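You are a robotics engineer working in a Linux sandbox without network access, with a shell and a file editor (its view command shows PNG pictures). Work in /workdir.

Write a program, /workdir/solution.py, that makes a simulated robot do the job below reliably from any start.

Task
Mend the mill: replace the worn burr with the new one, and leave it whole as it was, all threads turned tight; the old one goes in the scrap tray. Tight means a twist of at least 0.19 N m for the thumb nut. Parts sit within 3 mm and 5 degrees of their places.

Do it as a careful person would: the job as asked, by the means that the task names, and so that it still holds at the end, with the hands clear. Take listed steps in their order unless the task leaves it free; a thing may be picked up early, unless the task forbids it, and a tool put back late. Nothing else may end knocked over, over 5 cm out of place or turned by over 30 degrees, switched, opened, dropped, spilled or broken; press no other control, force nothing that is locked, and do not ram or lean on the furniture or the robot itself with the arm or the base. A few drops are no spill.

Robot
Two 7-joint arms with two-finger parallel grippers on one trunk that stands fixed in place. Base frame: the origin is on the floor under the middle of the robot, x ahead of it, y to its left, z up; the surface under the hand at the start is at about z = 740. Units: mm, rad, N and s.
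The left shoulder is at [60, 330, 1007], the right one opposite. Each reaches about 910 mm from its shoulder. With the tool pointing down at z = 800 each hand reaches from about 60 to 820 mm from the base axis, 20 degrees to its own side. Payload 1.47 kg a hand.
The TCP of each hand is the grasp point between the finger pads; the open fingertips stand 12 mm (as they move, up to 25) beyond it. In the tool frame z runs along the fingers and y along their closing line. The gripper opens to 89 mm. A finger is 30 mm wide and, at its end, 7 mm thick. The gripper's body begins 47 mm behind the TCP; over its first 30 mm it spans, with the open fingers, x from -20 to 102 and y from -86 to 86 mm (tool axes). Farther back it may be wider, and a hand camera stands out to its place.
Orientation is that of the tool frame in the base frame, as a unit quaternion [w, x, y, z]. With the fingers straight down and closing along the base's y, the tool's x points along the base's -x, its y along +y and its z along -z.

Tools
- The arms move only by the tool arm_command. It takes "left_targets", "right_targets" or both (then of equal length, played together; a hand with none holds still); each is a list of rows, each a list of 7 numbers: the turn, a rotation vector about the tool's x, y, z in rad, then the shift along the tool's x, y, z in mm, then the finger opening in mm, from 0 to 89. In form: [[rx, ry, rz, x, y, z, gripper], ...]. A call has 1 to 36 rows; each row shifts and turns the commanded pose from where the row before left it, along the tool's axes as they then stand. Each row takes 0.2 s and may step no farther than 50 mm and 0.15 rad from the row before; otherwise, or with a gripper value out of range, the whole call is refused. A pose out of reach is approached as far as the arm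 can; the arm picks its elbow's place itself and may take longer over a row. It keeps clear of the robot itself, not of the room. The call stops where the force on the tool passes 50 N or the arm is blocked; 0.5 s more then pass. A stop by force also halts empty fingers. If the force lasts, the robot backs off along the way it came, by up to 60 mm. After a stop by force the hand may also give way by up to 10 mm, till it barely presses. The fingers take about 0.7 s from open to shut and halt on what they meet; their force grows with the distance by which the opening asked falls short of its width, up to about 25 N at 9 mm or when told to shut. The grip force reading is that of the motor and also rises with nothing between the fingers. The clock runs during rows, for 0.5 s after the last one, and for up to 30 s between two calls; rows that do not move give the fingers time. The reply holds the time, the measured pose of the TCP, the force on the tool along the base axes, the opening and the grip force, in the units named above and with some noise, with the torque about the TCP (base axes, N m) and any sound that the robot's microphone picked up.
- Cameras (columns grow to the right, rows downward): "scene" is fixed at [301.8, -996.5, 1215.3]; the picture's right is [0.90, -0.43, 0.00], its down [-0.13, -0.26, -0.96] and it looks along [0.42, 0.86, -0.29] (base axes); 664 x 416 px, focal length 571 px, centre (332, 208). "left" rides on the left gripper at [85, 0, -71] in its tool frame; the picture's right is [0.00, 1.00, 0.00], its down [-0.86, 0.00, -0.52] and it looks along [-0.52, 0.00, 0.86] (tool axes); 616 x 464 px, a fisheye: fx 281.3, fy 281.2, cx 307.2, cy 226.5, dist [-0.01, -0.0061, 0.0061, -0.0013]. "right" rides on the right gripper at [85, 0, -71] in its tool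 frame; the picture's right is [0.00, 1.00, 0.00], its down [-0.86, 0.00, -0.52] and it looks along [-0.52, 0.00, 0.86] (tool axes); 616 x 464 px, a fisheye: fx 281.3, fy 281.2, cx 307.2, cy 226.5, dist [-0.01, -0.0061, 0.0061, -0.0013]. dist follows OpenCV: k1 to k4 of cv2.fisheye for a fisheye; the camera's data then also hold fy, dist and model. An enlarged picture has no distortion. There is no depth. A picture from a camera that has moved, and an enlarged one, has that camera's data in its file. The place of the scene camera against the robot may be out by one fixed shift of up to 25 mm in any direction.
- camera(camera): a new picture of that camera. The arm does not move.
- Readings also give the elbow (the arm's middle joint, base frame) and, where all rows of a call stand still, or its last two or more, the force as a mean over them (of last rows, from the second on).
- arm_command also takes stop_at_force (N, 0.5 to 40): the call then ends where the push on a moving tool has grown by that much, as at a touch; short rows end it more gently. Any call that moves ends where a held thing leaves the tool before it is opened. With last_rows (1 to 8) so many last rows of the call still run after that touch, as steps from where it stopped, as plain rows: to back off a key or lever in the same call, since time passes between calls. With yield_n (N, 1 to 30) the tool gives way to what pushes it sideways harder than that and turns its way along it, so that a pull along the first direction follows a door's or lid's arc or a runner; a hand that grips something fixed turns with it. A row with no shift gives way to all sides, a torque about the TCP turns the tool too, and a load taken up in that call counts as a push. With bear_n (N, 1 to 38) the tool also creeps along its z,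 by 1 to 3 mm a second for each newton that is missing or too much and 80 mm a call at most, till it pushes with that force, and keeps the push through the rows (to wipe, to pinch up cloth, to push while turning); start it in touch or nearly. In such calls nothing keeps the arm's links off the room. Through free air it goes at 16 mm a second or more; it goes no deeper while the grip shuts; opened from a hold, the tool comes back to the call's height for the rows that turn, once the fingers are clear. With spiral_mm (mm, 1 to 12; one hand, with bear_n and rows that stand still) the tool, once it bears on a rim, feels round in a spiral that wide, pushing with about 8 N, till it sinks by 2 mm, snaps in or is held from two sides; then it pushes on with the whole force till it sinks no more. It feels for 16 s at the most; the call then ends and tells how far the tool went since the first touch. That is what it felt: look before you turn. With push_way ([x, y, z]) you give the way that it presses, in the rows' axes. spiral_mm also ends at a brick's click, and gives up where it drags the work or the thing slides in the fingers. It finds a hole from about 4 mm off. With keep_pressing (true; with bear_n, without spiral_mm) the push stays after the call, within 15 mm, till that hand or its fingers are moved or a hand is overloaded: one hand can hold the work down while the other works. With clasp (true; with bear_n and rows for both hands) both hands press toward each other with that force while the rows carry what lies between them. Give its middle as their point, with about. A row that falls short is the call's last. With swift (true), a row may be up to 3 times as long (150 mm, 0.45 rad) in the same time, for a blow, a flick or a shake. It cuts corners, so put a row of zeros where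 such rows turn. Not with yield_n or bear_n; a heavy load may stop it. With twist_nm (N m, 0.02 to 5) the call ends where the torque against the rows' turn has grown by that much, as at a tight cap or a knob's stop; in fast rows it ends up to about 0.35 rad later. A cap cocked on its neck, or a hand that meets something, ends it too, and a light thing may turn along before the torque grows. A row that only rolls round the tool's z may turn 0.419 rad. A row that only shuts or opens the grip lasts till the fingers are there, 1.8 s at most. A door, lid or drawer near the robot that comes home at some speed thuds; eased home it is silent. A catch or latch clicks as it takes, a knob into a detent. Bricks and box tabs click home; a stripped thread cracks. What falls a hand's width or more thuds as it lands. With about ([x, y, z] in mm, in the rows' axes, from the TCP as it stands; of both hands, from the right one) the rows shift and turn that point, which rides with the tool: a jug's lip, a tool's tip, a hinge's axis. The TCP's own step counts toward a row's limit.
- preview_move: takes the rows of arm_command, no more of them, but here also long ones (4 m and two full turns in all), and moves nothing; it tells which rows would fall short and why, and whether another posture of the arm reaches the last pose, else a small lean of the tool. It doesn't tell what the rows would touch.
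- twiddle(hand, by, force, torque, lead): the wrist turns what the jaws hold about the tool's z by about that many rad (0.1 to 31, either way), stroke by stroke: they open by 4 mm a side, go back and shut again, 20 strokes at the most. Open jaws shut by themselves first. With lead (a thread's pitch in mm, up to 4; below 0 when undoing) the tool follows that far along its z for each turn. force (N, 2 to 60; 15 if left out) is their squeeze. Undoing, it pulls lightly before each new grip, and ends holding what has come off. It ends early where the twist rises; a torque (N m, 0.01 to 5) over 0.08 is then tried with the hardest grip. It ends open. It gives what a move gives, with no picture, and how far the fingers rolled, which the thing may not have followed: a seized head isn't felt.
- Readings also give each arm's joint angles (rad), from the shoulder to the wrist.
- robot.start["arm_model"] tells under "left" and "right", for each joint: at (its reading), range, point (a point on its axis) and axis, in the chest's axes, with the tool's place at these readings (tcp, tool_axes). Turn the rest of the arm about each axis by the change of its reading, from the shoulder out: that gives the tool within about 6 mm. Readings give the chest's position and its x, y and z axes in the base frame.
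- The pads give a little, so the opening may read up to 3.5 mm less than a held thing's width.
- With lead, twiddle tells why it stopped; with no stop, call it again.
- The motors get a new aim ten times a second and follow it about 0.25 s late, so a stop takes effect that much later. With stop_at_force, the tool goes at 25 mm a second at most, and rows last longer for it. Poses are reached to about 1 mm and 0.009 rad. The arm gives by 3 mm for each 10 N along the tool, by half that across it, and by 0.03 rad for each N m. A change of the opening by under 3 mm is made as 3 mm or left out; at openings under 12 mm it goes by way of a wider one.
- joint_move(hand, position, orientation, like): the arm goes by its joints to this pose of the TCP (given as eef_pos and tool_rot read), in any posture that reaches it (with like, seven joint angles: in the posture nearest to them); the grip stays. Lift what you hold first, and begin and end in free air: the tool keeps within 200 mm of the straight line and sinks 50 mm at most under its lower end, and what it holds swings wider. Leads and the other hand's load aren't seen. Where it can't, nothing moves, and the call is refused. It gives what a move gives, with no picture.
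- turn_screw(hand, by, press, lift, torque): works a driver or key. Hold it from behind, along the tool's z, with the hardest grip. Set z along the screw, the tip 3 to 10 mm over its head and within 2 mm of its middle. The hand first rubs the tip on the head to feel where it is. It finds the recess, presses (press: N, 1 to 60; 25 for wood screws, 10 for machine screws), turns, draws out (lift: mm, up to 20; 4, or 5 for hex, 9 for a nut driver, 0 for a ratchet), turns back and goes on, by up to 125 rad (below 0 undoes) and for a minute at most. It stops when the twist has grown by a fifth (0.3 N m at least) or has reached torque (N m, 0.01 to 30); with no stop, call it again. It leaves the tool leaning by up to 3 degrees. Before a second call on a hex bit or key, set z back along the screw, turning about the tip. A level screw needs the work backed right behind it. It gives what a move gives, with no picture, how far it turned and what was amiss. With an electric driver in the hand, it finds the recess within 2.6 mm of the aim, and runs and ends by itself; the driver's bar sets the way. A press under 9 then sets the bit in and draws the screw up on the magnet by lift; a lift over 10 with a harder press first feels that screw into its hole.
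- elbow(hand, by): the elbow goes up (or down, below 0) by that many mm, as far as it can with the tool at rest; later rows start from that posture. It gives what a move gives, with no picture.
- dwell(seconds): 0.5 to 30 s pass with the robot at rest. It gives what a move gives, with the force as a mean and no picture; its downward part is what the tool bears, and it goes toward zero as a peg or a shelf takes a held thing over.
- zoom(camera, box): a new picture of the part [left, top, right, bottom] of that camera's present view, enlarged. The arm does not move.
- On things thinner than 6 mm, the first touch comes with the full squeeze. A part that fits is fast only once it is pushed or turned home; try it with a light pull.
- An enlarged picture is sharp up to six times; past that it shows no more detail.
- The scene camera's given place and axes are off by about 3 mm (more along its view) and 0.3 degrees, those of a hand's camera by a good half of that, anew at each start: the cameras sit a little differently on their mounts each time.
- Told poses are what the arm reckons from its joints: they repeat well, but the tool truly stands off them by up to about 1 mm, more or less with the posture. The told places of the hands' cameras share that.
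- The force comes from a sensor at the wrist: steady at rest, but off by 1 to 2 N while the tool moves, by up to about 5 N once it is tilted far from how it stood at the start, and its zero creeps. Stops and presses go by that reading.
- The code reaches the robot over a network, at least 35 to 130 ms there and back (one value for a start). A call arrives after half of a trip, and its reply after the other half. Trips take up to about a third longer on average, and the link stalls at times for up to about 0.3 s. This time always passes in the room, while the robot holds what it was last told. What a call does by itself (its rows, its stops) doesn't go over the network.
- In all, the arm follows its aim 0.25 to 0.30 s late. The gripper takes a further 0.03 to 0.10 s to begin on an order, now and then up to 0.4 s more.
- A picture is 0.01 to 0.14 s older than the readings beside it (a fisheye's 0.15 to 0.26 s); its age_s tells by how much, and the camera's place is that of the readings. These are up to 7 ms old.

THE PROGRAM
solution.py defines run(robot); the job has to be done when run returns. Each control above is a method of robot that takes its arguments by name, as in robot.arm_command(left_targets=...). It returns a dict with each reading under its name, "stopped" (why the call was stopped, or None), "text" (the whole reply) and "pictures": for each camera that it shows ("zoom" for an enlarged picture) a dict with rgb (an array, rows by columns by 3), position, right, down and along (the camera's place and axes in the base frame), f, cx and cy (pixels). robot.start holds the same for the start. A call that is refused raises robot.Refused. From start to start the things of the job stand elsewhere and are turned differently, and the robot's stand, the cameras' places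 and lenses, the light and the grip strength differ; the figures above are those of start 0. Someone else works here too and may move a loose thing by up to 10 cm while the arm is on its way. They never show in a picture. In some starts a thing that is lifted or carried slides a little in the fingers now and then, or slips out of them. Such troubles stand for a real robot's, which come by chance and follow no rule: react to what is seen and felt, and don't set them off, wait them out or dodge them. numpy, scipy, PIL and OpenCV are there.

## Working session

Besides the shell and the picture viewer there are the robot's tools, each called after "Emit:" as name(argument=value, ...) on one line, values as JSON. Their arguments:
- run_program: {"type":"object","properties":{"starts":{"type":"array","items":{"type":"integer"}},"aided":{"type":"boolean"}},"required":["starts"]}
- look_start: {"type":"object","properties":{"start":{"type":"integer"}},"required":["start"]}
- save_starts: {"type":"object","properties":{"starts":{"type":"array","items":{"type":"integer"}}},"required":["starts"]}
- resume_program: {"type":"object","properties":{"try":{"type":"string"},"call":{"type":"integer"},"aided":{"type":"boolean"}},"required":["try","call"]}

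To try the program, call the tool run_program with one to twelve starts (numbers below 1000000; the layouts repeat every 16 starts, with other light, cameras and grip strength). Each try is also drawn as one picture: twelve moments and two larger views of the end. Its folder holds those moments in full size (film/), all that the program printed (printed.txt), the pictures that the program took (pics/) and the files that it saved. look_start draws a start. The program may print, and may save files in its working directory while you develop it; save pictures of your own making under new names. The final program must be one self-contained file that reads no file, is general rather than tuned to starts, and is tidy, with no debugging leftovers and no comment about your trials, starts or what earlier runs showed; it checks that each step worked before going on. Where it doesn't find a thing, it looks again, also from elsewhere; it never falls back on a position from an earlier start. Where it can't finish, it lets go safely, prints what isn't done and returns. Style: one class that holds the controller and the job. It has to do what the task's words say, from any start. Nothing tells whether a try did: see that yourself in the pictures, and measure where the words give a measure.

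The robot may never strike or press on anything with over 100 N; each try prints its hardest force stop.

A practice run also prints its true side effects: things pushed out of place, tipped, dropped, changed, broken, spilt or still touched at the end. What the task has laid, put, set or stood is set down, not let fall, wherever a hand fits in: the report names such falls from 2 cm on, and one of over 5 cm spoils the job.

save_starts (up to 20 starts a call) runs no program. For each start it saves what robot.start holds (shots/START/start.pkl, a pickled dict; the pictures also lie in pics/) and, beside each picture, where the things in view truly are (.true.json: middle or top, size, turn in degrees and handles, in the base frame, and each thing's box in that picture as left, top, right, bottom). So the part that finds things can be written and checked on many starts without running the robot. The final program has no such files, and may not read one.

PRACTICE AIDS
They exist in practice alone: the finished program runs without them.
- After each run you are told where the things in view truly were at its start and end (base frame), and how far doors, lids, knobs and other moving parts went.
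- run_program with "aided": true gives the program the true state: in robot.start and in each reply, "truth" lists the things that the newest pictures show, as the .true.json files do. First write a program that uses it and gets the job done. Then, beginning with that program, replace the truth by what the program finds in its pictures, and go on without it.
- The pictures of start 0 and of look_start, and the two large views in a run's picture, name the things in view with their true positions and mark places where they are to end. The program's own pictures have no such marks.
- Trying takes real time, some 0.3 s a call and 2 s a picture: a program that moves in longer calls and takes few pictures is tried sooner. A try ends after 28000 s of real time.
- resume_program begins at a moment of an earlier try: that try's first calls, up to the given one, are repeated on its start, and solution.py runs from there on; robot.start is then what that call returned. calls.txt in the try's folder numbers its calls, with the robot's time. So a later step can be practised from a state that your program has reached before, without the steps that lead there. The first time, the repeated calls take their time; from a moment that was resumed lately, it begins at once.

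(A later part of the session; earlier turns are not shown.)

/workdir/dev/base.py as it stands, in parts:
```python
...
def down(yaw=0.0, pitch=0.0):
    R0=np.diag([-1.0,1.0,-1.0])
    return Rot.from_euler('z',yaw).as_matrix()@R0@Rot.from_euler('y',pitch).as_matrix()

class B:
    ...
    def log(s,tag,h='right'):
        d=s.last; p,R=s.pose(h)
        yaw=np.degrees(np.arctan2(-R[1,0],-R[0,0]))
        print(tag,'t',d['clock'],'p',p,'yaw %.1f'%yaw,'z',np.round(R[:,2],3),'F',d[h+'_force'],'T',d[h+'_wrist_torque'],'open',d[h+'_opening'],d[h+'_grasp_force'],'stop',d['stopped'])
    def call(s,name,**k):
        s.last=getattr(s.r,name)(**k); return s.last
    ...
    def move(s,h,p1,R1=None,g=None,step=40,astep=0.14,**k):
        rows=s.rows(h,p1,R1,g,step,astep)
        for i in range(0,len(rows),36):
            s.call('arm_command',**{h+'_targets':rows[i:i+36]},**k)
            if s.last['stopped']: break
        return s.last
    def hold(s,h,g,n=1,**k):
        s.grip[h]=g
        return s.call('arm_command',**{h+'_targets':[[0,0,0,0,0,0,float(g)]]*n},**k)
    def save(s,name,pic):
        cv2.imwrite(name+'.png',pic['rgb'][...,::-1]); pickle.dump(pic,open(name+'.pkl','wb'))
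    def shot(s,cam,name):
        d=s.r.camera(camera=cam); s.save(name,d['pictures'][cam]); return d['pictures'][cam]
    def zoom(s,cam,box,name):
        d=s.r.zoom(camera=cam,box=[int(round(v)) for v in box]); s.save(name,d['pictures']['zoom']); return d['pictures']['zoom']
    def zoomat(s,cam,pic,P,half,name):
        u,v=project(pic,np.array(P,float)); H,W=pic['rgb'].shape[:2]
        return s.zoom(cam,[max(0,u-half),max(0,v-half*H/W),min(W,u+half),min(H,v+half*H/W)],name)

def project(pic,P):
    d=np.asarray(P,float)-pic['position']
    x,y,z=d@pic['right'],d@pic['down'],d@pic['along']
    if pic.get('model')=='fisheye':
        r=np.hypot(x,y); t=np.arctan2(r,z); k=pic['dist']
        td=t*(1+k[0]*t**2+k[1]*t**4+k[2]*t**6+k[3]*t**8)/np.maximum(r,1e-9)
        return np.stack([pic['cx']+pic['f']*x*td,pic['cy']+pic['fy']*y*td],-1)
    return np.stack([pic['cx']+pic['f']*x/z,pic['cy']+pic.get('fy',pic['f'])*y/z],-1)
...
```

Emit:
run_program(starts=[0], aided=true)

```text
start 0: the program ran to its end; ended at 15 s after 19 calls; force stops 0; side effects: none; picture: runs/002_start0/film.png
truly, at the start (base frame, mm): new burr middle [655.0, -271.0, 763.0], turned -21.0 degrees; brass hopper middle [680.0, -110.0, 839.0], turned -90.0 degrees; mill crank middle [680.0, -153.0, 902.0], turned -90.0 degrees; thumb nut middle [680.0, -110.0, 905.0], turned -90.0 degrees; worn burr middle [680.0, -110.0, 828.0], turned -90.0 degrees; scrap top [583.0, 268.0, 744.0], turned -121.0 degrees
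truly, at the end (base frame, mm): new burr middle [655.0, -271.0, 763.0], turned -21.0 degrees; brass hopper middle [680.0, -110.0, 839.0], turned -90.0 degrees; mill crank middle [707.0, -144.0, 902.0], turned -52.0 degrees; thumb nut middle [680.0, -110.0, 905.0], turned -67.0 degrees; worn burr middle [680.0, -110.0, 828.0], turned -90.0 degrees; scrap top [583.0, 268.0, 744.0], turned -121.0 degrees; leaflet middle [930.0, -376.0, 873.0], turned -77.0 degrees; scrap tray middle [583.0, 268.0, 752.0], turned -121.0 degrees
entre': [680.0, -110.0, 828.0], 'size': [48.0, 46.0, 46.0], 'yaw': -90.0, 'tilt': 0, 'foot_top_z': [805.0, 851.0]}, {'name': 'scrap', 'top': [583.0, 268.0, 744.0], 'size': [124.0, 104.0], 'yaw': -121.0}]
['Refused', 'start']
left t 2.0 p [ 372.5  301.1 1126.5] yaw -0.1 z [-0.    -0.004 -1.   ] F [-0.1, -0.2, -0.1] T [0.03, -0.01, 0.0] open 88.9 0.1 stop None
clock: 2.0
left_eef_pos: [372.5, 301.1, 1126.5]
left_tool_rot: [0.0, 0.001, 1.0, -0.002]
left_force: [-0.1, -0.2, -0.1]
left_wrist_torque: [0.03, -0.01, 0.0]
left_opening: 88.9
left_grasp_force: 0.1
left_joint angles: [0.721, -0.602, -0.415, 2.065, -0.229, 1.635, -2.787]
left_elbow: [-21.2, 428.9, 1275.9]
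right_eef_pos: [346.7, -182.6, 1100.9]
right_tool_rot: [0.0, 0.001, 1.0, 0.001]
right_force: [0.0, -0.1, 0.2]
right_wrist_torque: [0.01, 0.0, 0.0]
right_opening: 88.9
right_grasp_force: 0.1
right_joint angles: [0.99, -0.569, -0.363, 2.135, -0.192, 1.543, -2.456]
right_elbow: [11.9, -437.1, 1280.2]
left joints allow a turn about the tool's z of: [1.396, -6.283]
chest position: [0.0, 0.1, 1007.1]
chest axes: [[1.0, 0.0, 0.0], [0.0, 1.0, 0.0], [0.0, 0.0, 1.0]]
dict_keys(['stopped', 'text', 'clock', 'left_eef_pos', 'left_tool_rot', 'left_force', 'left_wrist_torque', 'left_opening', 'left_grasp_force', 'left_joint angles', 'left_elbow', 'right_eef_pos', 'right_tool_rot', 'right_force', 'right_wrist_torque', 'right_opening', 'right_grasp_force', 'right_joint angles', 'right_elbow', "left joints allow a turn about the tool's z of", 'chest position', 'chest axes', 'truth', 'pictures']) dict_keys([])
above t 4.5 p [ 680.  -109.6  980.8] yaw -0.1 z [ 0.  0. -1.] F [-0.1, 0.2, 0.6] T [-0.01, -0.02, -0.01] open 88.9 0.1 stop None
{'position': array([ 595.8, -109.1, 1050. ]), 'right': array([ 1.2e-03,  1.0e+00, -2.0e-04]), 'down': array([ 0.856 , -0.0009,  0.5171]), 'along': array([ 5.171e-01, -8.000e-04, -8.560e-01]), 'f': 560.4, 'cx': 394.5, 'cy': 372.5, 'age_s': 0.195, 'rgb': (616, 616, 3)}
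side t 7.3 p [ 550.1 -109.1  899.3] yaw -0.2 z [ 0.645  0.003 -0.765] F [0.2, 0.4, 0.0] T [-0.03, 0.0, -0.03] open 88.9 0.1 stop None
side t 10.0 p [ 549.9 -111.4  979.4] yaw 0.2 z [ 0.004 -0.004 -1.   ] F [-0.1, 0.2, 0.1] T [-0.03, 0.0, 0.0] open 88.9 0.0 stop None
burr t 12.7 p [ 653.4 -268.6  860.1] yaw 0.0 z [-0.008  0.004 -1.   ] F [-0.1, -0.1, 0.0] T [0.0, -0.02, 0.01] open 88.9 0.1 stop None
burr t 14.8 p [ 740.6 -272.   860. ] yaw -0.0 z [ 0.  0. -1.] F [0.0, -0.2, 0.3] T [0.02, -0.01, -0.01] open 88.9 0.0 stop None
```

```bash
cd /workdir/runs/002_start0; ls . pics film; cat calls.txt | cut -c1-200; cat > /workdir/dev/mont.py <<'E'
import sys
from PIL import Image
out=sys.argv[1]; cols=int(sys.argv[2]); ims=[Image.open(f).convert('RGB') for f in sys.argv[3:]]
w=max(i.size[0] for i in ims); h=max(i.size[1] for i in ims)
M=Image.new('RGB',(w*cols,h*((len(ims)+cols-1)//cols)))
for i,im in enumerate(ims): M.paste(im,((i%cols)*w,(i//cols)*h))
M.save(out)
E
python3 /workdir/dev/mont.py /tmp/a.png 2 card1.png card2.png card3.png card4.png; python3 /workdir/dev/mont.py /tmp/b.png 3 mill_s.png a0z.png a1z.png a2z.png a3z.png a1.png
```

```text
.:
a0.pkl
a0.png
a0z.pkl
a0z.png
a1.pkl
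a1.png
a1z.pkl
a1z.png
a2.pkl
a2.png
a2z.pkl
a2z.png
a3.pkl
a3.png
a3z.pkl
a3z.png
calls.txt
card1.pkl
card1.png
card2.pkl
card2.png
card3.pkl
card3.png
card4.pkl
card4.png
film
film.png
mill_s.pkl
mill_s.png
pics
printed.txt
solution.py

film:
00_0s.png
01_0s.png
02_7s.png
03_7s.png
04_7s.png
05_7s.png
06_13s.png
07_13s.png
08_13s.png
09_13s.png
10_15s.png
11_15s.png

pics:
000_left.json
000_left.png
000_right.json
000_right.png
000_scene.json
000_scene.png
001_zoom.json
001_zoom.png
002_zoom.json
002_zoom.png
003_zoom.json
003_zoom.png
004_zoom.json
004_zoom.png
005_zoom.json
005_zoom.png
008_right.json
008_right.png
009_zoom.json
009_zoom.png
012_right.json
012_right.png
013_zoom.json
013_zoom.png
017_right.json
017_right.png
018_zoom.json
018_zoom.png
020_right.json
020_right.png
021_zoom.json
021_zoom.png
1 0.1 s zoom
2 0.1 s zoom
3 0.2 s zoom
4 0.3 s zoom
5 0.4 s zoom
6 2.0 s arm_command
7 4.5 s arm_command
8 4.6 s camera
9 4.7 s zoom
10 7.3 s arm_command
11 7.3 s camera
12 7.4 s zoom
13 10.0 s arm_command
14 12.7 s arm_command
15 12.7 s camera
16 12.8 s zoom
17 14.8 s arm_command
18 14.8 s camera
19 14.9 s zoom
```

View /tmp/a.png

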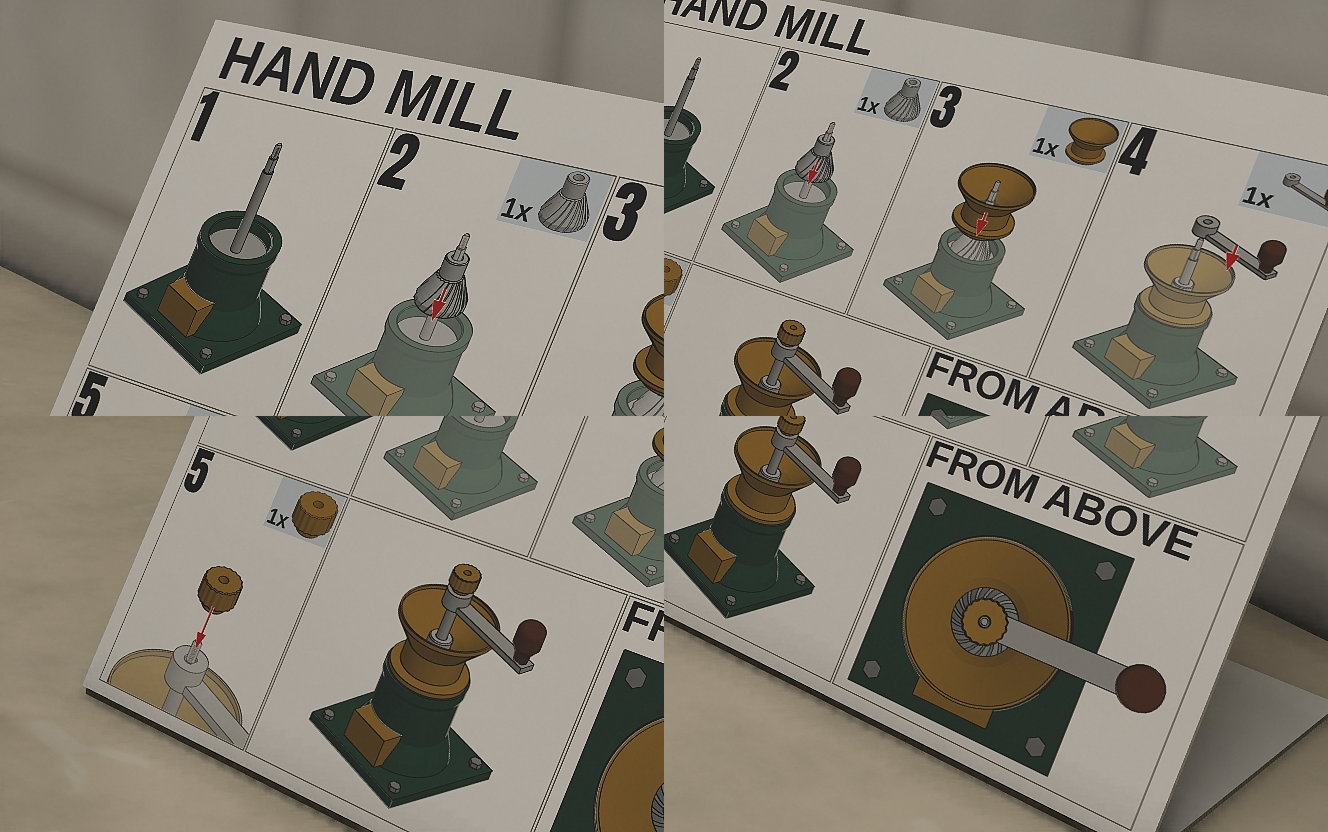

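View /tmp/b.png

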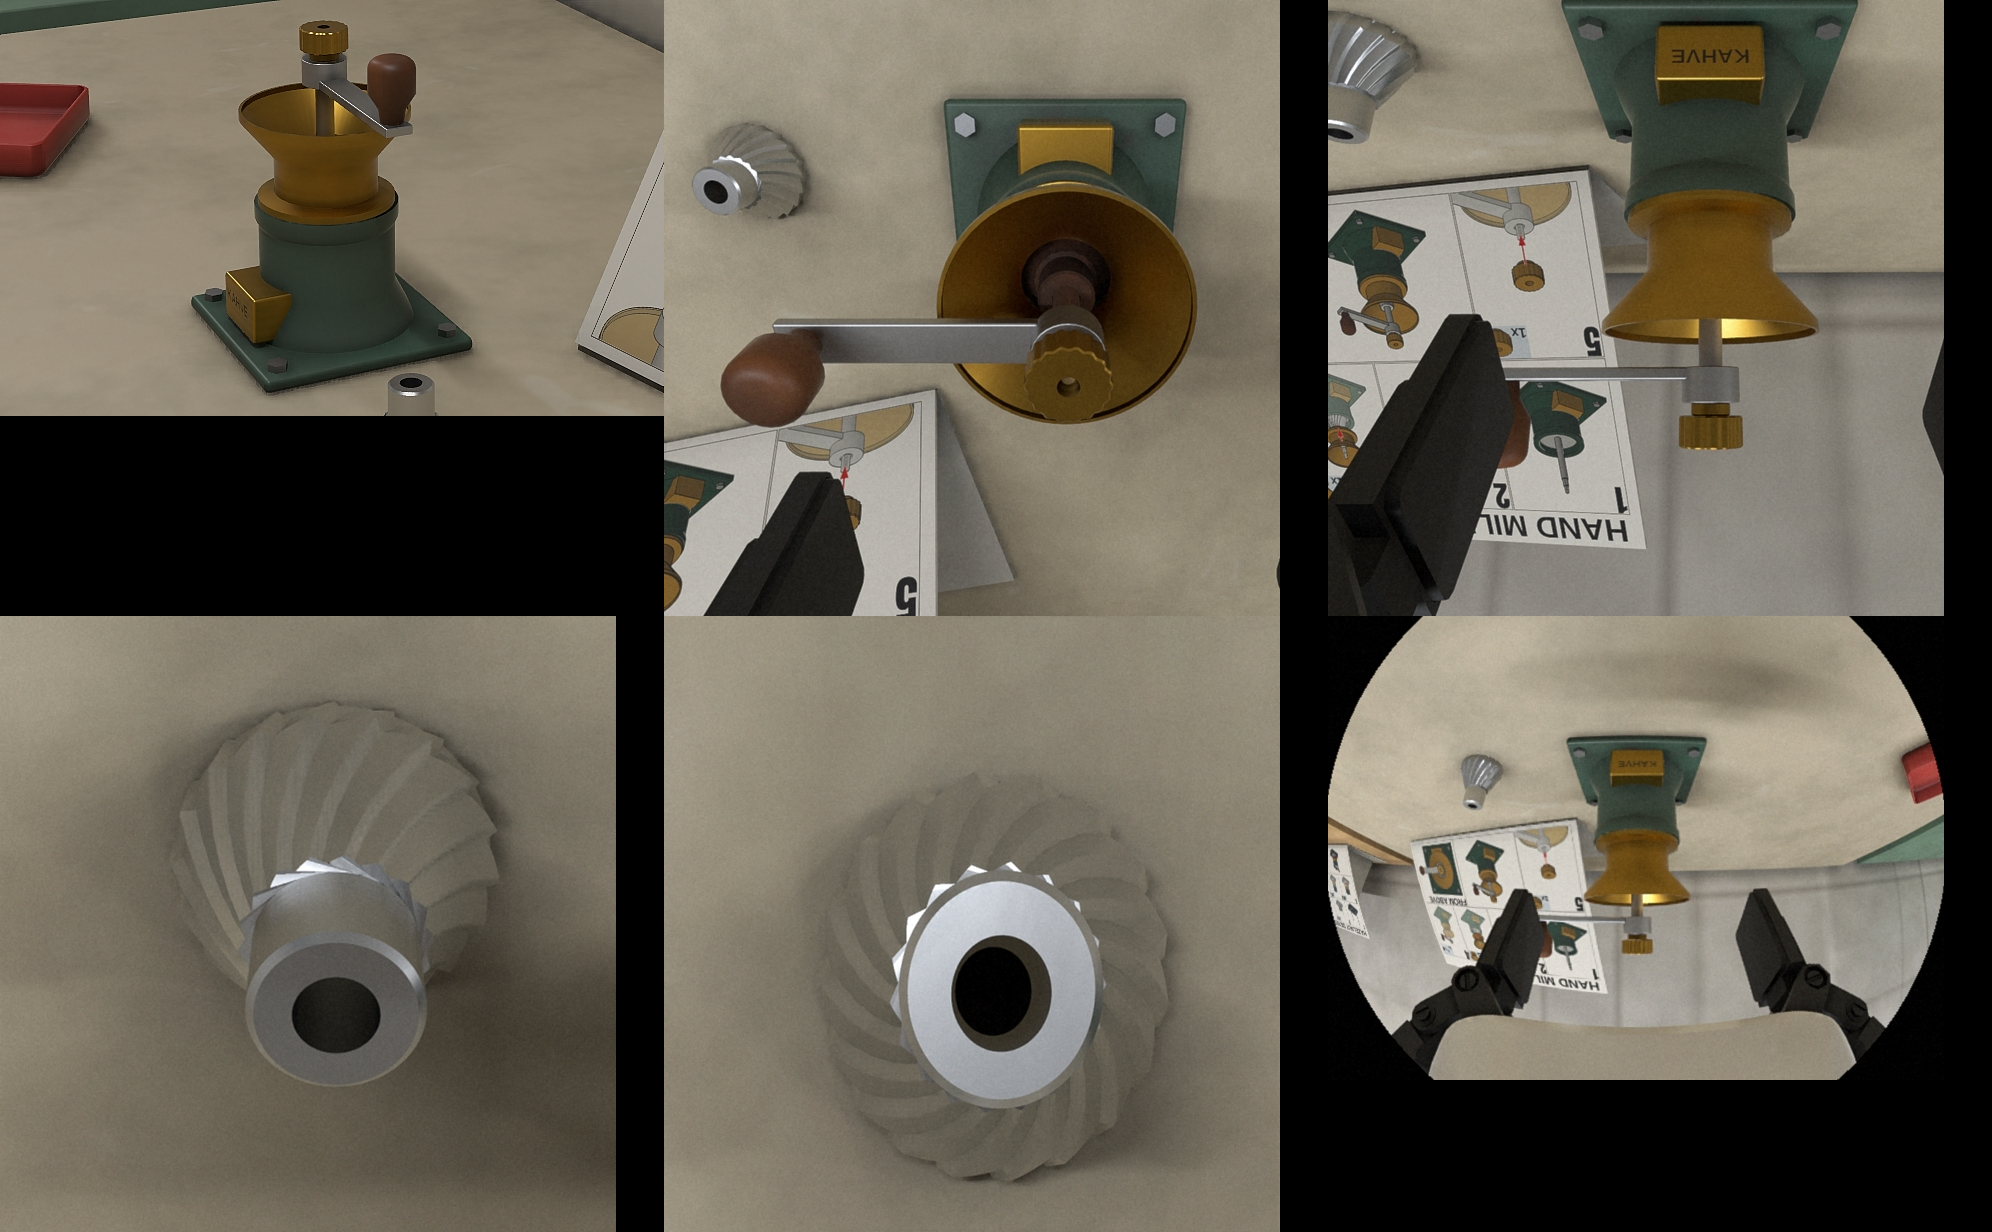

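```bash
cd /workdir; cat > dev/rect.py <<'E'
import sys; sys.path.insert(0,'/workdir/dev')
from base import *
def rect(pic,origin,ax,ay,x0,x1,y0,y1,s=5,grid=10):
    xs=np.arange(x0,x1,1/s); ys=np.arange(y1,y0,-1/s)
    X,Y=np.meshgrid(xs,ys)
    P=np.array(origin,float)+X[...,None]*np.array(ax,float)+Y[...,None]*np.array(ay,float)
    uv=project(pic,P).astype(np.float32)
    im=cv2.remap(pic['rgb'][...,::-1].copy(),uv[...,0],uv[...,1],cv2.INTER_CUBIC)
    if grid:
        o=im.copy()
        for x in np.arange(np.ceil(x0/grid)*grid,x1,grid):
            u=int((x-x0)*s); cv2.line(o,(u,0),(u,im.shape[0]),(255,255,0),1); cv2.putText(im,'%d'%x,(u+1,10),0,0.35,(0,0,255),1);cv2.putText(o,'%d'%x,(u+1,10),0,0.35,(0,0,255),1)
        for y in np.arange(np.ceil(y0/grid)*grid,y1,grid):
            v=int((y1-y)*s); cv2.line(o,(0,v),(im.shape[1],v),(255,255,0),1); cv2.putText(im,'%d'%y,(0,v-1),0,0.35,(0,0,255),1);cv2.putText(o,'%d'%y,(0,v-1),0,0.35,(0,0,255),1)
        im=cv2.addWeighted(im,0.7,o,0.3,0)
    return im
def ld(f): return pickle.load(open(f,'rb'))
E
python3 - <<'E'
import sys; sys.path.insert(0,'/workdir/dev')
from rect import *
p=ld('runs/002_start0/a1z.pkl'); print(p['position'])
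a=rect(p,[680,-110,0],[0,1,0],[0,0,1],-70,60,740,930,s=6)
p=ld('runs/002_start0/mill_s.pkl'); d=np.array([680,-110,0])-p['position']; d[2]=0; d/=np.linalg.norm(d)
b=rect(p,[680,-110,0],[d[1],-d[0],0],[0,0,1],-70,60,740,930,s=6)
cv2.imwrite('/tmp/a.png',np.hstack([a,b]))
E
```

```text
[ 440.8 -108.5  898.5]
```

View /tmp/a.png

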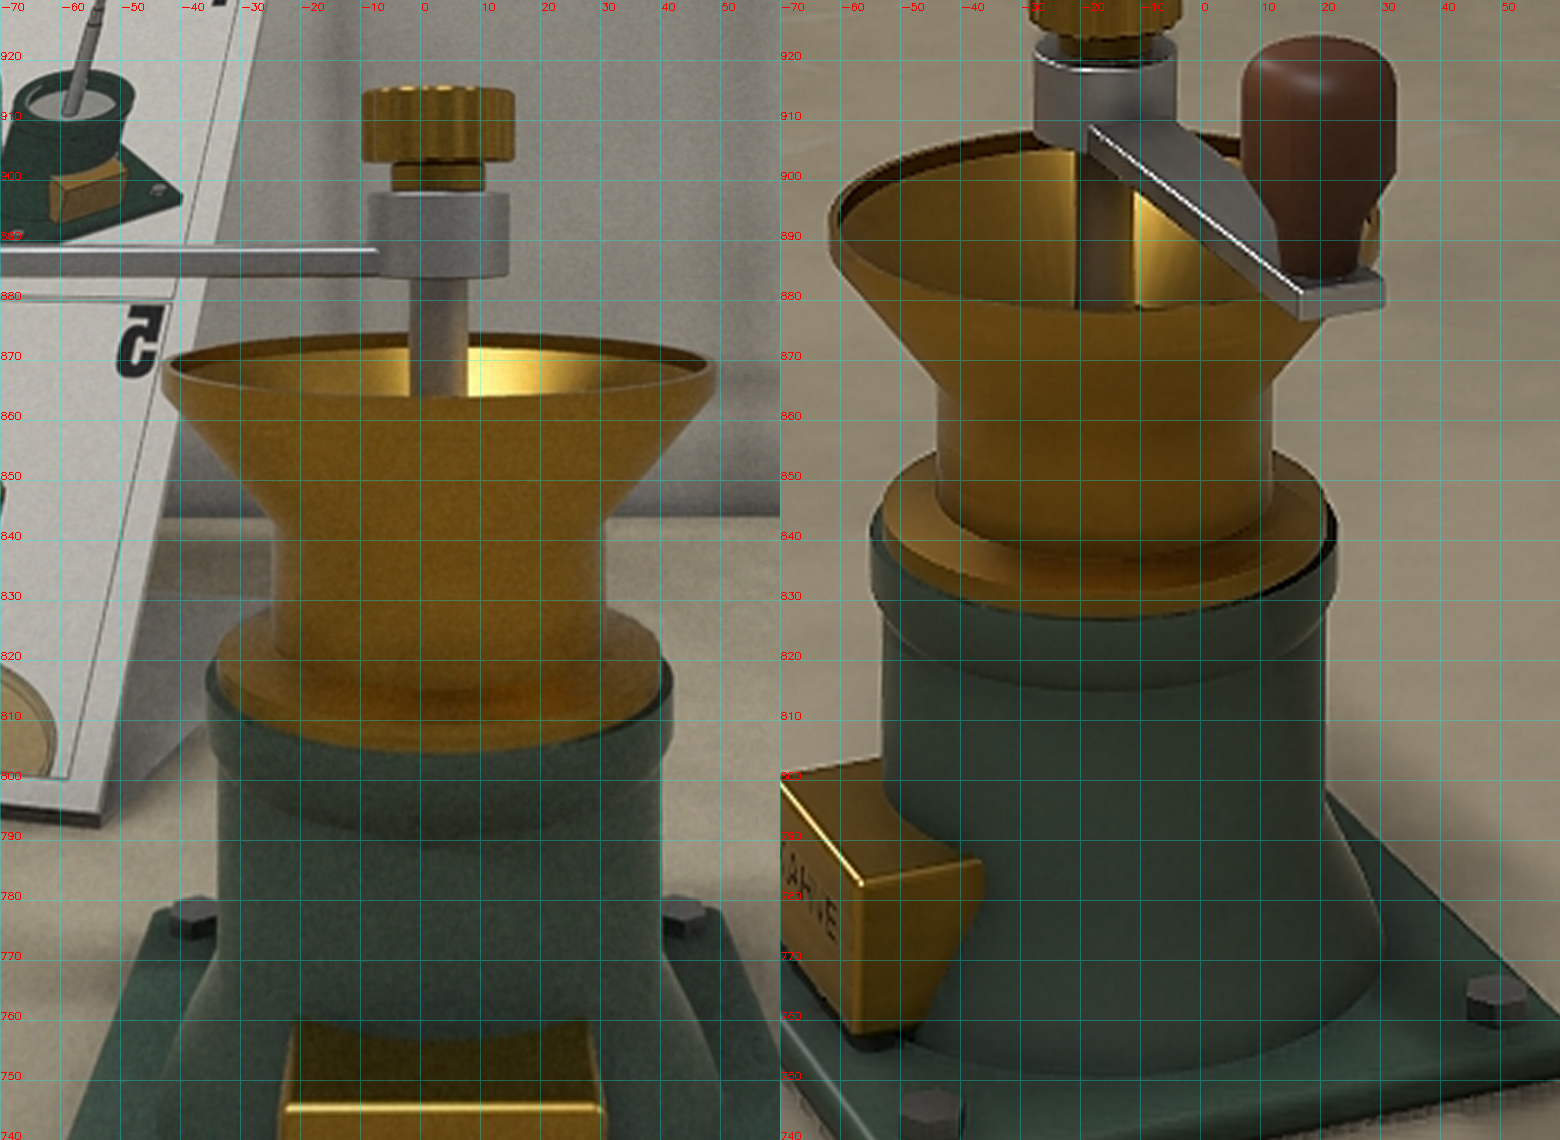

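```bash
cd /workdir; cat > dev/e2.py <<'E'
def tr(b,*names):
    for t in b.last['truth']:
        if any(n in t['name'] for n in names): print('    ',t['name'],t.get('centre'),t['yaw'],t.get('tilt'),t.get('foot_top_z'))
def extra(b):
    print('   TEXT:',[l for l in b.last['text'].split('\n') if not l.startswith(('left_','right_','chest','clock'))])
def run(robot):
    b=B(robot)
    M=np.array([680,-110,0.])
    b.move('left',[373,300,1127])
    b.move('right',[520,-250,800],down(),g=0); b.hold('right',0,3); b.log('pre')
    b.move('right',[520,-250,755],down(),stop_at_force=3,step=3); b.log('touch closed'); extra(b)
    b.move('right',[520,-250,800],down(),g=26); b.hold('right',26,3); b.log('pre')
    b.move('right',[520,-250,755],down(),stop_at_force=3,step=3); b.log('touch 26')
    b.move('right',[520,-250,980],down(),g=45)
    b.move('right',M+[0,0,980],down()); b.log('above')
    b.move('right',M+[0,0,925],down()); b.hold('right',45,3);b.log('at')
    p=b.shot('right','a0'); b.zoomat('right',p,M+[0,0,905],70,'a0z')
    b.hold('right',0,1); b.log('grip');b.hold('right',0,3); b.log('grip')
    p=b.shot('right','a1'); b.zoomat('right',p,M+[0,0,905],70,'a1z')
    b.zoom('scene',[240,160,360,235],'s1')
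    for i in range(8):
        b.call('twiddle',hand='right',by=-6.28,force=30,lead=-1.0); b.log('tw'); extra(b); tr(b,'nut','crank','worn')
        if b.last['right_opening']<28: break
    b.zoom('scene',[240,160,360,235],'s2')
E
cat dev/base.py dev/e2.py > solution.py
```

```text
(no output)
```

Emit:
run_program(starts=[0], aided=true)

```text
start 0: the program ran to its end; ended at 318 s after 27 calls; force stops 0; side effects: none; picture: runs/003_start0/film.png
truly, at the start (base frame, mm): new burr middle [655.0, -271.0, 763.0], turned -21.0 degrees; brass hopper middle [680.0, -110.0, 839.0], turned -90.0 degrees; mill crank middle [680.0, -153.0, 902.0], turned -90.0 degrees; thumb nut middle [680.0, -110.0, 905.0], turned -90.0 degrees; worn burr middle [680.0, -110.0, 828.0], turned -90.0 degrees; scrap top [583.0, 268.0, 744.0], turned -121.0 degrees
truly, at the end (base frame, mm): new burr middle [655.0, -271.0, 763.0], turned -21.0 degrees; brass hopper middle [680.0, -110.0, 839.0], turned -90.0 degrees; mill crank middle [680.0, -153.0, 901.0], turned -90.0 degrees; thumb nut middle [680.0, -110.0, 911.0], turned 79.0 degrees; worn burr middle [680.0, -110.0, 828.0], turned -90.0 degrees; scrap top [583.0, 268.0, 744.0], turned -121.0 degrees; leaflet middle [930.0, -376.0, 873.0], turned -77.0 degrees; scrap tray middle [583.0, 268.0, 752.0], turned -121.0 degrees
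.2, 0.1] T [-0.04, 0.0, 0.0] open 35.9 0.0 stop None
   TEXT: ['fingers rolled: -6.283', 'strokes: 3']
     mill crank [680.0, -153.0, 901.0] -90.0 1 [882.0, 921.0]
     thumb nut [680.0, -110.0, 907.0] -113.0 0 [899.0, 916.0]
     worn burr [680.0, -110.0, 828.0] -90.0 0 [805.0, 851.0]
tw t 129.4 p [ 679.7 -110.5  926.7] yaw -1.3 z [ 0.008  0.006 -1.   ] F [0.2, 0.2, 0.2] T [-0.03, 0.03, 0.0] open 35.9 0.0 stop None
   TEXT: ['fingers rolled: -6.283', 'strokes: 3']
     mill crank [680.0, -153.0, 901.0] -90.0 1 [882.0, 921.0]
     thumb nut [680.0, -110.0, 908.0] -114.0 0 [900.0, 917.0]
     worn burr [680.0, -110.0, 828.0] -90.0 0 [805.0, 851.0]
tw t 162.7 p [ 680.4 -110.4  928.1] yaw -1.1 z [-0.002  0.008 -1.   ] F [0.1, 0.2, 0.0] T [-0.03, 0.01, 0.0] open 35.9 0.0 stop None
   TEXT: ['fingers rolled: -6.283', 'strokes: 3']
     mill crank [680.0, -153.0, 901.0] -90.0 1 [882.0, 921.0]
     thumb nut [680.0, -110.0, 909.0] -113.0 0 [901.0, 918.0]
     worn burr [680.0, -110.0, 828.0] -90.0 0 [805.0, 851.0]
tw t 195.1 p [ 680.7 -110.2  928.2] yaw -0.9 z [-0.006 -0.004 -1.   ] F [0.2, 0.2, -0.1] T [-0.03, 0.03, 0.01] open 35.9 0.2 stop None
   TEXT: ['fingers rolled: -6.283', 'strokes: 3']
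     mill crank [680.0, -153.0, 901.0] -90.0 1 [882.0, 921.0]
     thumb nut [680.0, -110.0, 910.0] -113.0 0 [902.0, 919.0]
     worn burr [680.0, -110.0, 828.0] -90.0 0 [805.0, 851.0]
tw t 227.9 p [ 680.  -110.1  928.5] yaw -1.1 z [-0.002 -0.006 -1.   ] F [0.2, 0.2, -0.1] T [-0.04, 0.03, 0.01] open 35.9 0.0 stop None
   TEXT: ['fingers rolled: -6.283', 'strokes: 3']
     mill crank [680.0, -153.0, 901.0] -90.0 1 [882.0, 921.0]
     thumb nut [680.0, -110.0, 911.0] -114.0 0 [903.0, 920.0]
     worn burr [680.0, -110.0, 828.0] -90.0 0 [805.0, 851.0]
tw t 271.2 p [ 680.2 -109.9  928.9] yaw -61.3 z [ 0.001 -0.005 -1.   ] F [0.4, 0.3, -0.1] T [-0.06, 0.06, 0.0] open 36.9 0.0 stop None
   TEXT: ['fingers rolled: -6.283', 'strokes: 5']
     mill crank [680.0, -153.0, 901.0] -90.0 1 [882.0, 921.0]
     thumb nut [680.0, -110.0, 911.0] 79.0 0 [903.0, 920.0]
     worn burr [680.0, -110.0, 828.0] -90.0 0 [805.0, 851.0]
tw t 317.5 p [ 679.9 -110.5  929.7] yaw -121.8 z [ 0.003 -0.005 -1.   ] F [0.3, 0.2, 0.0] T [-0.03, 0.06, 0.0] open 39.3 0.0 stop None
   TEXT: ['fingers rolled: -6.283', 'strokes: 5']
     mill crank [680.0, -153.0, 901.0] -90.0 1 [882.0, 921.0]
     thumb nut [680.0, -110.0, 911.0] 79.0 0 [903.0, 920.0]
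     worn burr [680.0, -110.0, 828.0] -90.0 0 [805.0, 851.0]
```

```bash
cd /workdir; d=$(ls -d runs/* | tail -1); cd $d; cat printed.txt; python3 /workdir/dev/mont.py /tmp/a.png 2 a0z.png a1z.png s1.png s2.png
```

```text
pre t 5.2 p [ 520.5 -249.4  800.1] yaw -0.0 z [-0.002  0.    -1.   ] F [0.0, 0.1, 0.1] T [-0.01, 0.01, 0.0] open 0.0 21.0 stop None
touch closed t 8.7 p [ 520.5 -249.6  765.1] yaw -0.0 z [-0.002 -0.002 -1.   ] F [-0.7, -0.2, 1.2] T [-0.01, -0.02, 0.0] open 0.0 20.1 stop stopped in row 15 (right hand): the force on the tool changed by as much as was asked; the commanded pose now lies on the row's line, as far along as the tool got
   TEXT: ["right joints allow a turn about the tool's z of: [6.283, -0.873]", "stopped in row 15 (right hand): the force on the tool changed by as much as was asked; the commanded pose now lies on the row's line, as far along as the tool got"]
pre t 11.2 p [ 519.8 -250.1  800.2] yaw -0.0 z [ 0.008  0.004 -1.   ] F [0.0, 0.3, 0.1] T [-0.05, 0.01, 0.0] open 26.0 0.0 stop None
touch 26 t 14.6 p [ 520.3 -250.1  766. ] yaw -0.0 z [ 0.002  0.    -1.   ] F [-0.1, 0.2, 0.2] T [-0.03, -0.02, 0.01] open 26.0 0.0 stop stopped in row 14 (right hand): the force on the tool changed by as much as was asked; the commanded pose now lies on the row's line, as far along as the tool got
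above t 18.1 p [ 680.  -109.2  980.2] yaw -0.0 z [-0.002 -0.002 -1.   ] F [0.0, 0.0, 0.4] T [-0.01, -0.01, 0.01] open 44.7 0.0 stop None
at t 20.3 p [ 680.4 -110.1  924.6] yaw -0.0 z [ 0.  0. -1.] F [0.1, 0.1, 0.1] T [-0.02, 0.01, 0.0] open 44.7 0.0 stop None
grip t 21.6 p [ 680.4 -110.   924.6] yaw -0.0 z [ 0.  0. -1.] F [-0.8, -0.2, 0.8] T [-0.03, 0.05, -0.06] open 26.0 24.5 stop None
grip t 22.8 p [ 680.4 -110.   924.6] yaw 0.1 z [ 0.  0. -1.] F [-0.4, 0.0, 0.2] T [-0.01, -0.04, 0.0] open 26.0 24.5 stop None
tw t 63.5 p [ 680.3 -110.4  925.4] yaw -1.0 z [ 0.006 -0.006 -1.   ] F [-0.2, -0.1, 0.0] T [0.02, -0.04, 0.0] open 39.3 0.1 stop None
   TEXT: ['fingers rolled: -6.283', 'strokes: 4']
     mill crank [680.0, -153.0, 901.0] -90.0 1 [882.0, 921.0]
     thumb nut [680.0, -110.0, 906.0] -113.0 0 [898.0, 915.0]
     worn burr [680.0, -110.0, 828.0] -90.0 0 [805.0, 851.0]
tw t 96.6 p [ 681.3 -110.3  926. ] yaw -1.0 z [ 0.012 -0.    -1.   ] F [0.0, 0.2, 0.1] T [-0.04, 0.0, 0.0] open 35.9 0.0 stop None
   TEXT: ['fingers rolled: -6.283', 'strokes: 3']
     mill crank [680.0, -153.0, 901.0] -90.0 1 [882.0, 921.0]
     thumb nut [680.0, -110.0, 907.0] -113.0 0 [899.0, 916.0]
     worn burr [680.0, -110.0, 828.0] -90.0 0 [805.0, 851.0]
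tw t 129.4 p [ 679.7 -110.5  926.7] yaw -1.3 z [ 0.008  0.006 -1.   ] F [0.2, 0.2, 0.2] T [-0.03, 0.03, 0.0] open 35.9 0.0 stop None
   TEXT: ['fingers rolled: -6.283', 'strokes: 3']
     mill crank [680.0, -153.0, 901.0] -90.0 1 [882.0, 921.0]
     thumb nut [680.0, -110.0, 908.0] -114.0 0 [900.0, 917.0]
     worn burr [680.0, -110.0, 828.0] -90.0 0 [805.0, 851.0]
tw t 162.7 p [ 680.4 -110.4  928.1] yaw -1.1 z [-0.002  0.008 -1.   ] F [0.1, 0.2, 0.0] T [-0.03, 0.01, 0.0] open 35.9 0.0 stop None
   TEXT: ['fingers rolled: -6.283', 'strokes: 3']
     mill crank [680.0, -153.0, 901.0] -90.0 1 [882.0, 921.0]
     thumb nut [680.0, -110.0, 909.0] -113.0 0 [901.0, 918.0]
     worn burr [680.0, -110.0, 828.0] -90.0 0 [805.0, 851.0]
tw t 195.1 p [ 680.7 -110.2  928.2] yaw -0.9 z [-0.006 -0.004 -1.   ] F [0.2, 0.2, -0.1] T [-0.03, 0.03, 0.01] open 35.9 0.2 stop None
   TEXT: ['fingers rolled: -6.283', 'strokes: 3']
     mill crank [680.0, -153.0, 901.0] -90.0 1 [882.0, 921.0]
     thumb nut [680.0, -110.0, 910.0] -113.0 0 [902.0, 919.0]
     worn burr [680.0, -110.0, 828.0] -90.0 0 [805.0, 851.0]
tw t 227.9 p [ 680.  -110.1  928.5] yaw -1.1 z [-0.002 -0.006 -1.   ] F [0.2, 0.2, -0.1] T [-0.04, 0.03, 0.01] open 35.9 0.0 stop None
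   TEXT: ['fingers rolled: -6.283', 'strokes: 3']
     mill crank [680.0, -153.0, 901.0] -90.0 1 [882.0, 921.0]
     thumb nut [680.0, -110.0, 911.0] -114.0 0 [903.0, 920.0]
     worn burr [680.0, -110.0, 828.0] -90.0 0 [805.0, 851.0]
tw t 271.2 p [ 680.2 -109.9  928.9] yaw -61.3 z [ 0.001 -0.005 -1.   ] F [0.4, 0.3, -0.1] T [-0.06, 0.06, 0.0] open 36.9 0.0 stop None
   TEXT: ['fingers rolled: -6.283', 'strokes: 5']
     mill crank [680.0, -153.0, 901.0] -90.0 1 [882.0, 921.0]
     thumb nut [680.0, -110.0, 911.0] 79.0 0 [903.0, 920.0]
     worn burr [680.0, -110.0, 828.0] -90.0 0 [805.0, 851.0]
tw t 317.5 p [ 679.9 -110.5  929.7] yaw -121.8 z [ 0.003 -0.005 -1.   ] F [0.3, 0.2, 0.0] T [-0.03, 0.06, 0.0] open 39.3 0.0 stop None
   TEXT: ['fingers rolled: -6.283', 'strokes: 5']
     mill crank [680.0, -153.0, 901.0] -90.0 1 [882.0, 921.0]
     thumb nut [680.0, -110.0, 911.0] 79.0 0 [903.0, 920.0]
     worn burr [680.0, -110.0, 828.0] -90.0 0 [805.0, 851.0]
```

```bash
cd /workdir; cat runs/003_start0/calls.txt | tail -14; cd runs/003_start0; python3 /workdir/dev/mont.py /tmp/a.png 2 a0z.png a1z.png s1.png s2.png
```

```text
14 21.6 s arm_command
15 22.8 s arm_command
16 22.9 s camera
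17 22.9 s zoom
18 23.0 s zoom
19 63.5 s twiddle
20 96.6 s twiddle
21 129.4 s twiddle
22 162.7 s twiddle
23 195.1 s twiddle
24 227.9 s twiddle
25 271.2 s twiddle
26 317.5 s twiddle
27 317.5 s zoom
```

View /tmp/a.png

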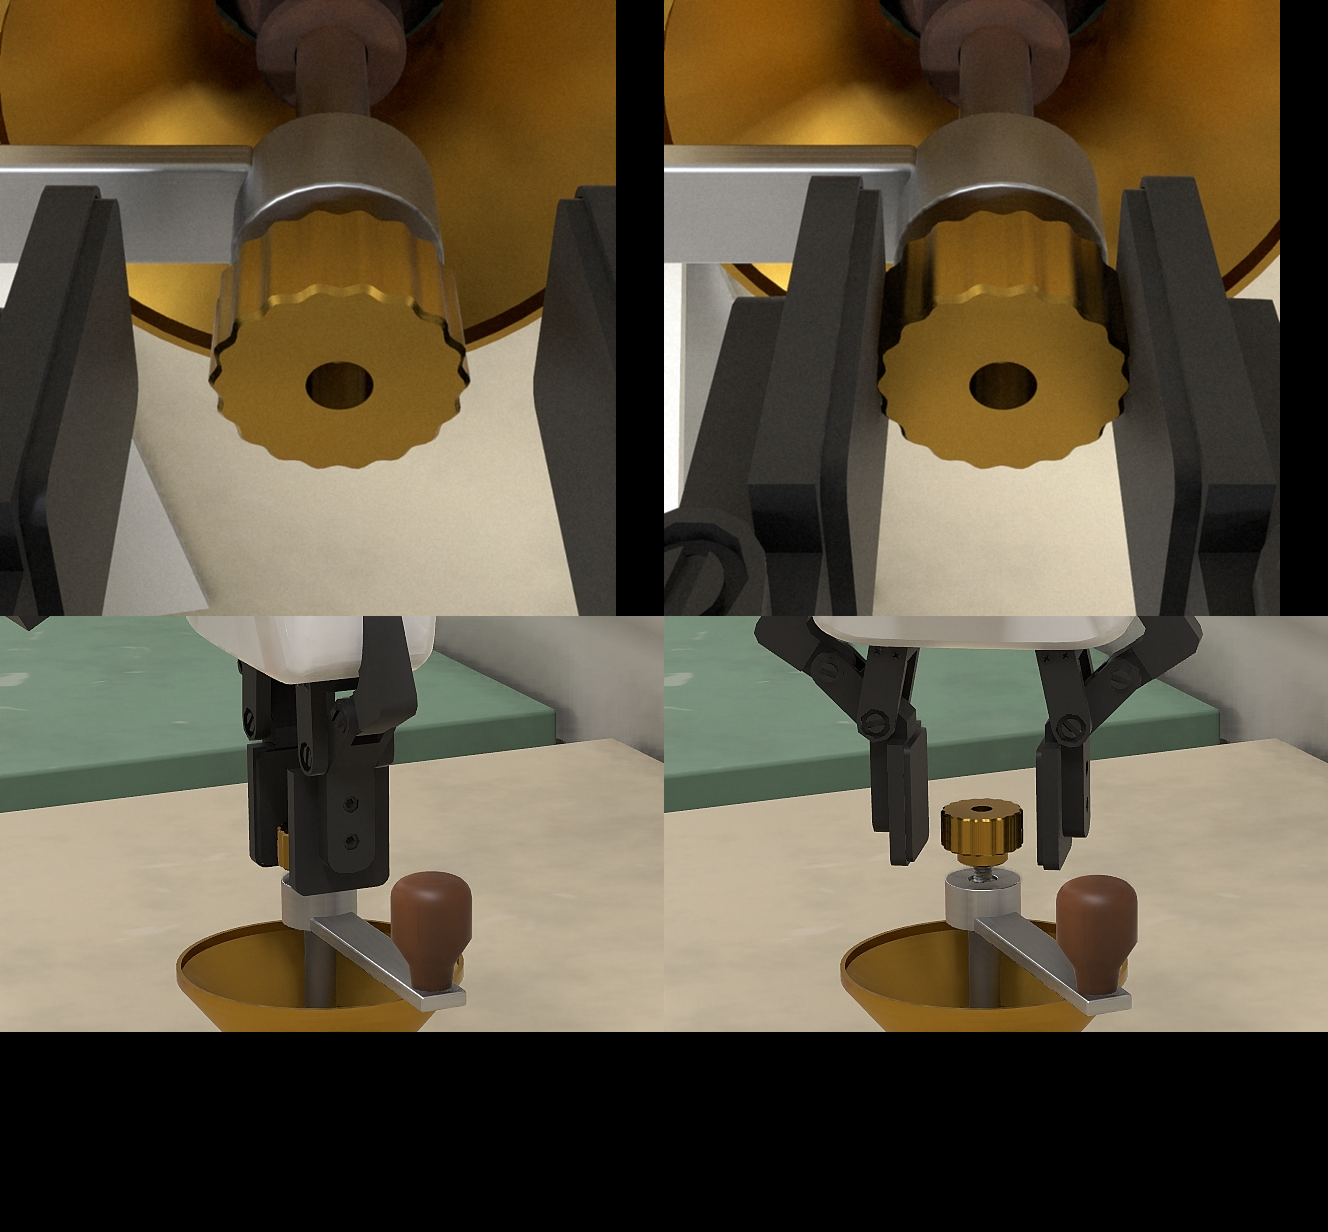

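```bash
cd /workdir; cat >> dev/base.py <<'E'
def tr(b,*names):
    for t in b.last.get('truth',[]):
        if any(n in t['name'] for n in names): print('    ',t['name'],t.get('centre'),t['yaw'],t.get('tilt'),t.get('foot_top_z'))
def extra(b):
    print('   TEXT:',[l for l in b.last['text'].split('\n') if not l.startswith(('left_','right_','chest','clock','right joints','left joints'))])
E
cat > dev/e3.py <<'E'
def run(robot):
    b=B(robot)
    M=np.array([680,-110,0.])
    b.move('right',M+[0,0,930],down(),g=40); b.log('back')
    b.hold('right',0,1); b.log('grip')
    for z in (932,934,937,945):
        b.move('right',M+[0,0,z],down(),step=2,stop_at_force=8); b.log('lift'); tr(b,'nut','crank')
        if b.last['stopped']: extra(b); break
    b.zoom('scene',[240,160,360,235],'s1')
    p=b.shot('right','a1'); b.zoomat('right',p,M+[0,0,905],70,'a1z')
    if b.last['stopped']: return
    b.move('right',M+[0,0,960],down())
    N=np.array([520,-110,0.])
    b.move('right',N+[0,0,960],down())
    b.move('right',N+[0,0,775],down()); b.log('nut low'); tr(b,'nut')
    b.move('right',N+[0,0,760],down(),step=2,stop_at_force=3); b.log('nut down'); tr(b,'nut')
    b.hold('right',45,1); b.log('open'); tr(b,'nut')
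    b.move('right',N+[0,0,960],down())
    b.move('right',M+[0,0,960],down())
    p=b.shot('right','a2'); b.zoomat('right',p,M+[0,0,897],50,'a2z')
    b.move('right',M+[85,0,960],down())
    p=b.shot('right','a3'); b.zoomat('right',p,M+[0,0,897],50,'a3z')
    b.move('right',M+[0,0,960],down(np.pi/2))
    b.move('right',M+[0,0,907],down(np.pi/2)); b.log('crank')
    b.hold('right',0,1); b.log('grip'); tr(b,'crank')
    p=b.shot('right','a4'); b.zoomat('right',p,M+[0,0,897],70,'a4z')
    for z in (910,915,925,940):
        b.move('right',M+[0,0,z],down(np.pi/2),step=2,stop_at_force=15); b.log('lift'); tr(b,'crank')
    p=b.shot('right','a5'); b.zoomat('right',p,M+[0,0,905],70,'a5z')
    b.zoom('scene',[240,160,360,235],'s2')
E
cat dev/base.py dev/e3.py > solution.py
```

```text
(no output)
```

Emit:
resume_program(try="003_start0", call=26, aided=true)

```text
start 0: the program ran to its end; ended at 356 s after 33 calls; force stops 0; side effects: none; picture: runs/004_start0/film.png
truly, at the start (base frame, mm): new burr middle [655.0, -271.0, 763.0], turned -21.0 degrees; brass hopper middle [680.0, -110.0, 839.0], turned -90.0 degrees; mill crank middle [680.0, -153.0, 902.0], turned -90.0 degrees; thumb nut middle [680.0, -110.0, 905.0], turned -90.0 degrees; worn burr middle [680.0, -110.0, 828.0], turned -90.0 degrees; scrap top [583.0, 268.0, 744.0], turned -121.0 degrees
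truly, at the end (base frame, mm): new burr middle [655.0, -271.0, 763.0], turned -21.0 degrees; brass hopper middle [680.0, -110.0, 839.0], turned -90.0 degrees; mill crank middle [680.0, -153.0, 901.0], turned -90.0 degrees; thumb nut middle [520.0, -110.0, 748.0], turned 79.0 degrees; worn burr middle [680.0, -110.0, 828.0], turned -90.0 degrees; scrap top [583.0, 268.0, 744.0], turned -121.0 degrees; leaflet middle [930.0, -376.0, 873.0], turned -77.0 degrees; scrap tray middle [583.0, 268.0, 752.0], turned -121.0 degrees
crank [680.0, -153.0, 901.0] -90.0 1 [882.0, 921.0]
     thumb nut [679.0, -110.0, 918.0] 79.0 0 [909.0, 926.0]
lift t 325.4 p [ 680.  -110.1  936.7] yaw 0.1 z [ 0.01   0.002 -1.   ] F [0.2, 0.0, -0.5] T [-0.02, 0.04, 0.0] open 25.2 25.0 stop None
     mill crank [680.0, -153.0, 901.0] -90.0 1 [882.0, 921.0]
     thumb nut [680.0, -110.0, 918.0] 79.0 1 [909.0, 927.0]
lift t 326.9 p [ 679.9 -109.9  945.1] yaw -0.1 z [-0.004  0.    -1.   ] F [0.2, 0.2, -0.7] T [-0.03, 0.04, 0.0] open 25.2 25.1 stop None
     mill crank [680.0, -153.0, 901.0] -90.0 1 [882.0, 921.0]
     thumb nut [680.0, -110.0, 926.0] 79.0 0 [918.0, 935.0]
nut low t 331.3 p [ 520.7 -109.5  775.1] yaw 0.3 z [ 0.006  0.002 -1.   ] F [0.3, 0.3, -0.3] T [-0.06, 0.03, 0.01] open 25.2 24.7 stop None
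     thumb nut [520.0, -109.0, 757.0] 79.0 1 [748.0, 765.0]
nut down t 333.1 p [ 520.4 -110.   766.8] yaw 0.3 z [ 0.006  0.    -1.   ] F [0.3, 0.0, 0.1] T [-0.03, 0.07, 0.0] open 25.2 25.1 stop stopped in row 6 (right hand): the force on the tool changed by as much as was asked; the commanded pose now lies on the row's line, as far along as the tool got
     thumb nut [520.0, -110.0, 749.0] 79.0 0 [740.0, 757.0]
open t 334.1 p [ 520.4 -110.   766.8] yaw 0.3 z [ 0.006  0.    -1.   ] F [0.3, 0.1, 0.1] T [-0.03, 0.05, 0.0] open 45.2 0.0 stop None
     thumb nut [520.0, -110.0, 748.0] 79.0 0 [740.0, 757.0]
crank t 342.8 p [ 702.  -110.3  959.7] yaw 35.1 z [ 0.003  0.003 -1.   ] F [0.5, 0.2, 0.1] T [-0.03, 0.08, 0.0] open 45.2 0.0 stop None
grip t 343.9 p [ 701.8 -110.5  958.5] yaw 35.1 z [ 0.003  0.003 -1.   ] F [0.2, 0.2, -0.1] T [-0.03, 0.04, 0.0] open 0.0 18.1 stop None
     mill crank [680.0, -153.0, 901.0] -90.0 1 [882.0, 921.0]
lift t 350.1 p [ 686.8 -114.9  946.2] yaw 41.7 z [ 0.032  0.017 -0.999] F [0.3, 0.0, 0.0] T [0.0, 0.06, 0.0] open 0.0 18.4 stop None
     mill crank [680.0, -153.0, 901.0] -90.0 1 [882.0, 921.0]
lift t 354.2 p [ 686.7 -114.7  946.2] yaw 41.7 z [ 0.04   0.013 -0.999] F [0.2, 0.0, -0.1] T [-0.01, 0.05, 0.0] open 0.0 18.4 stop None
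     mill crank [680.0, -153.0, 901.0] -90.0 1 [882.0, 921.0]
lift t 355.0 p [ 686.7 -114.7  946.2] yaw 41.7 z [ 0.04   0.013 -0.999] F [0.3, -0.1, 0.0] T [0.01, 0.06, 0.0] open 0.0 18.0 stop None
     mill crank [680.0, -153.0, 901.0] -90.0 1 [882.0, 921.0]
lift t 355.8 p [ 686.7 -114.7  946.2] yaw 41.7 z [ 0.04   0.013 -0.999] F [0.3, -0.1, 0.0] T [0.01, 0.06, 0.0] open 0.0 17.8 stop None
     mill crank [680.0, -153.0, 901.0] -90.0 1 [882.0, 921.0]
```

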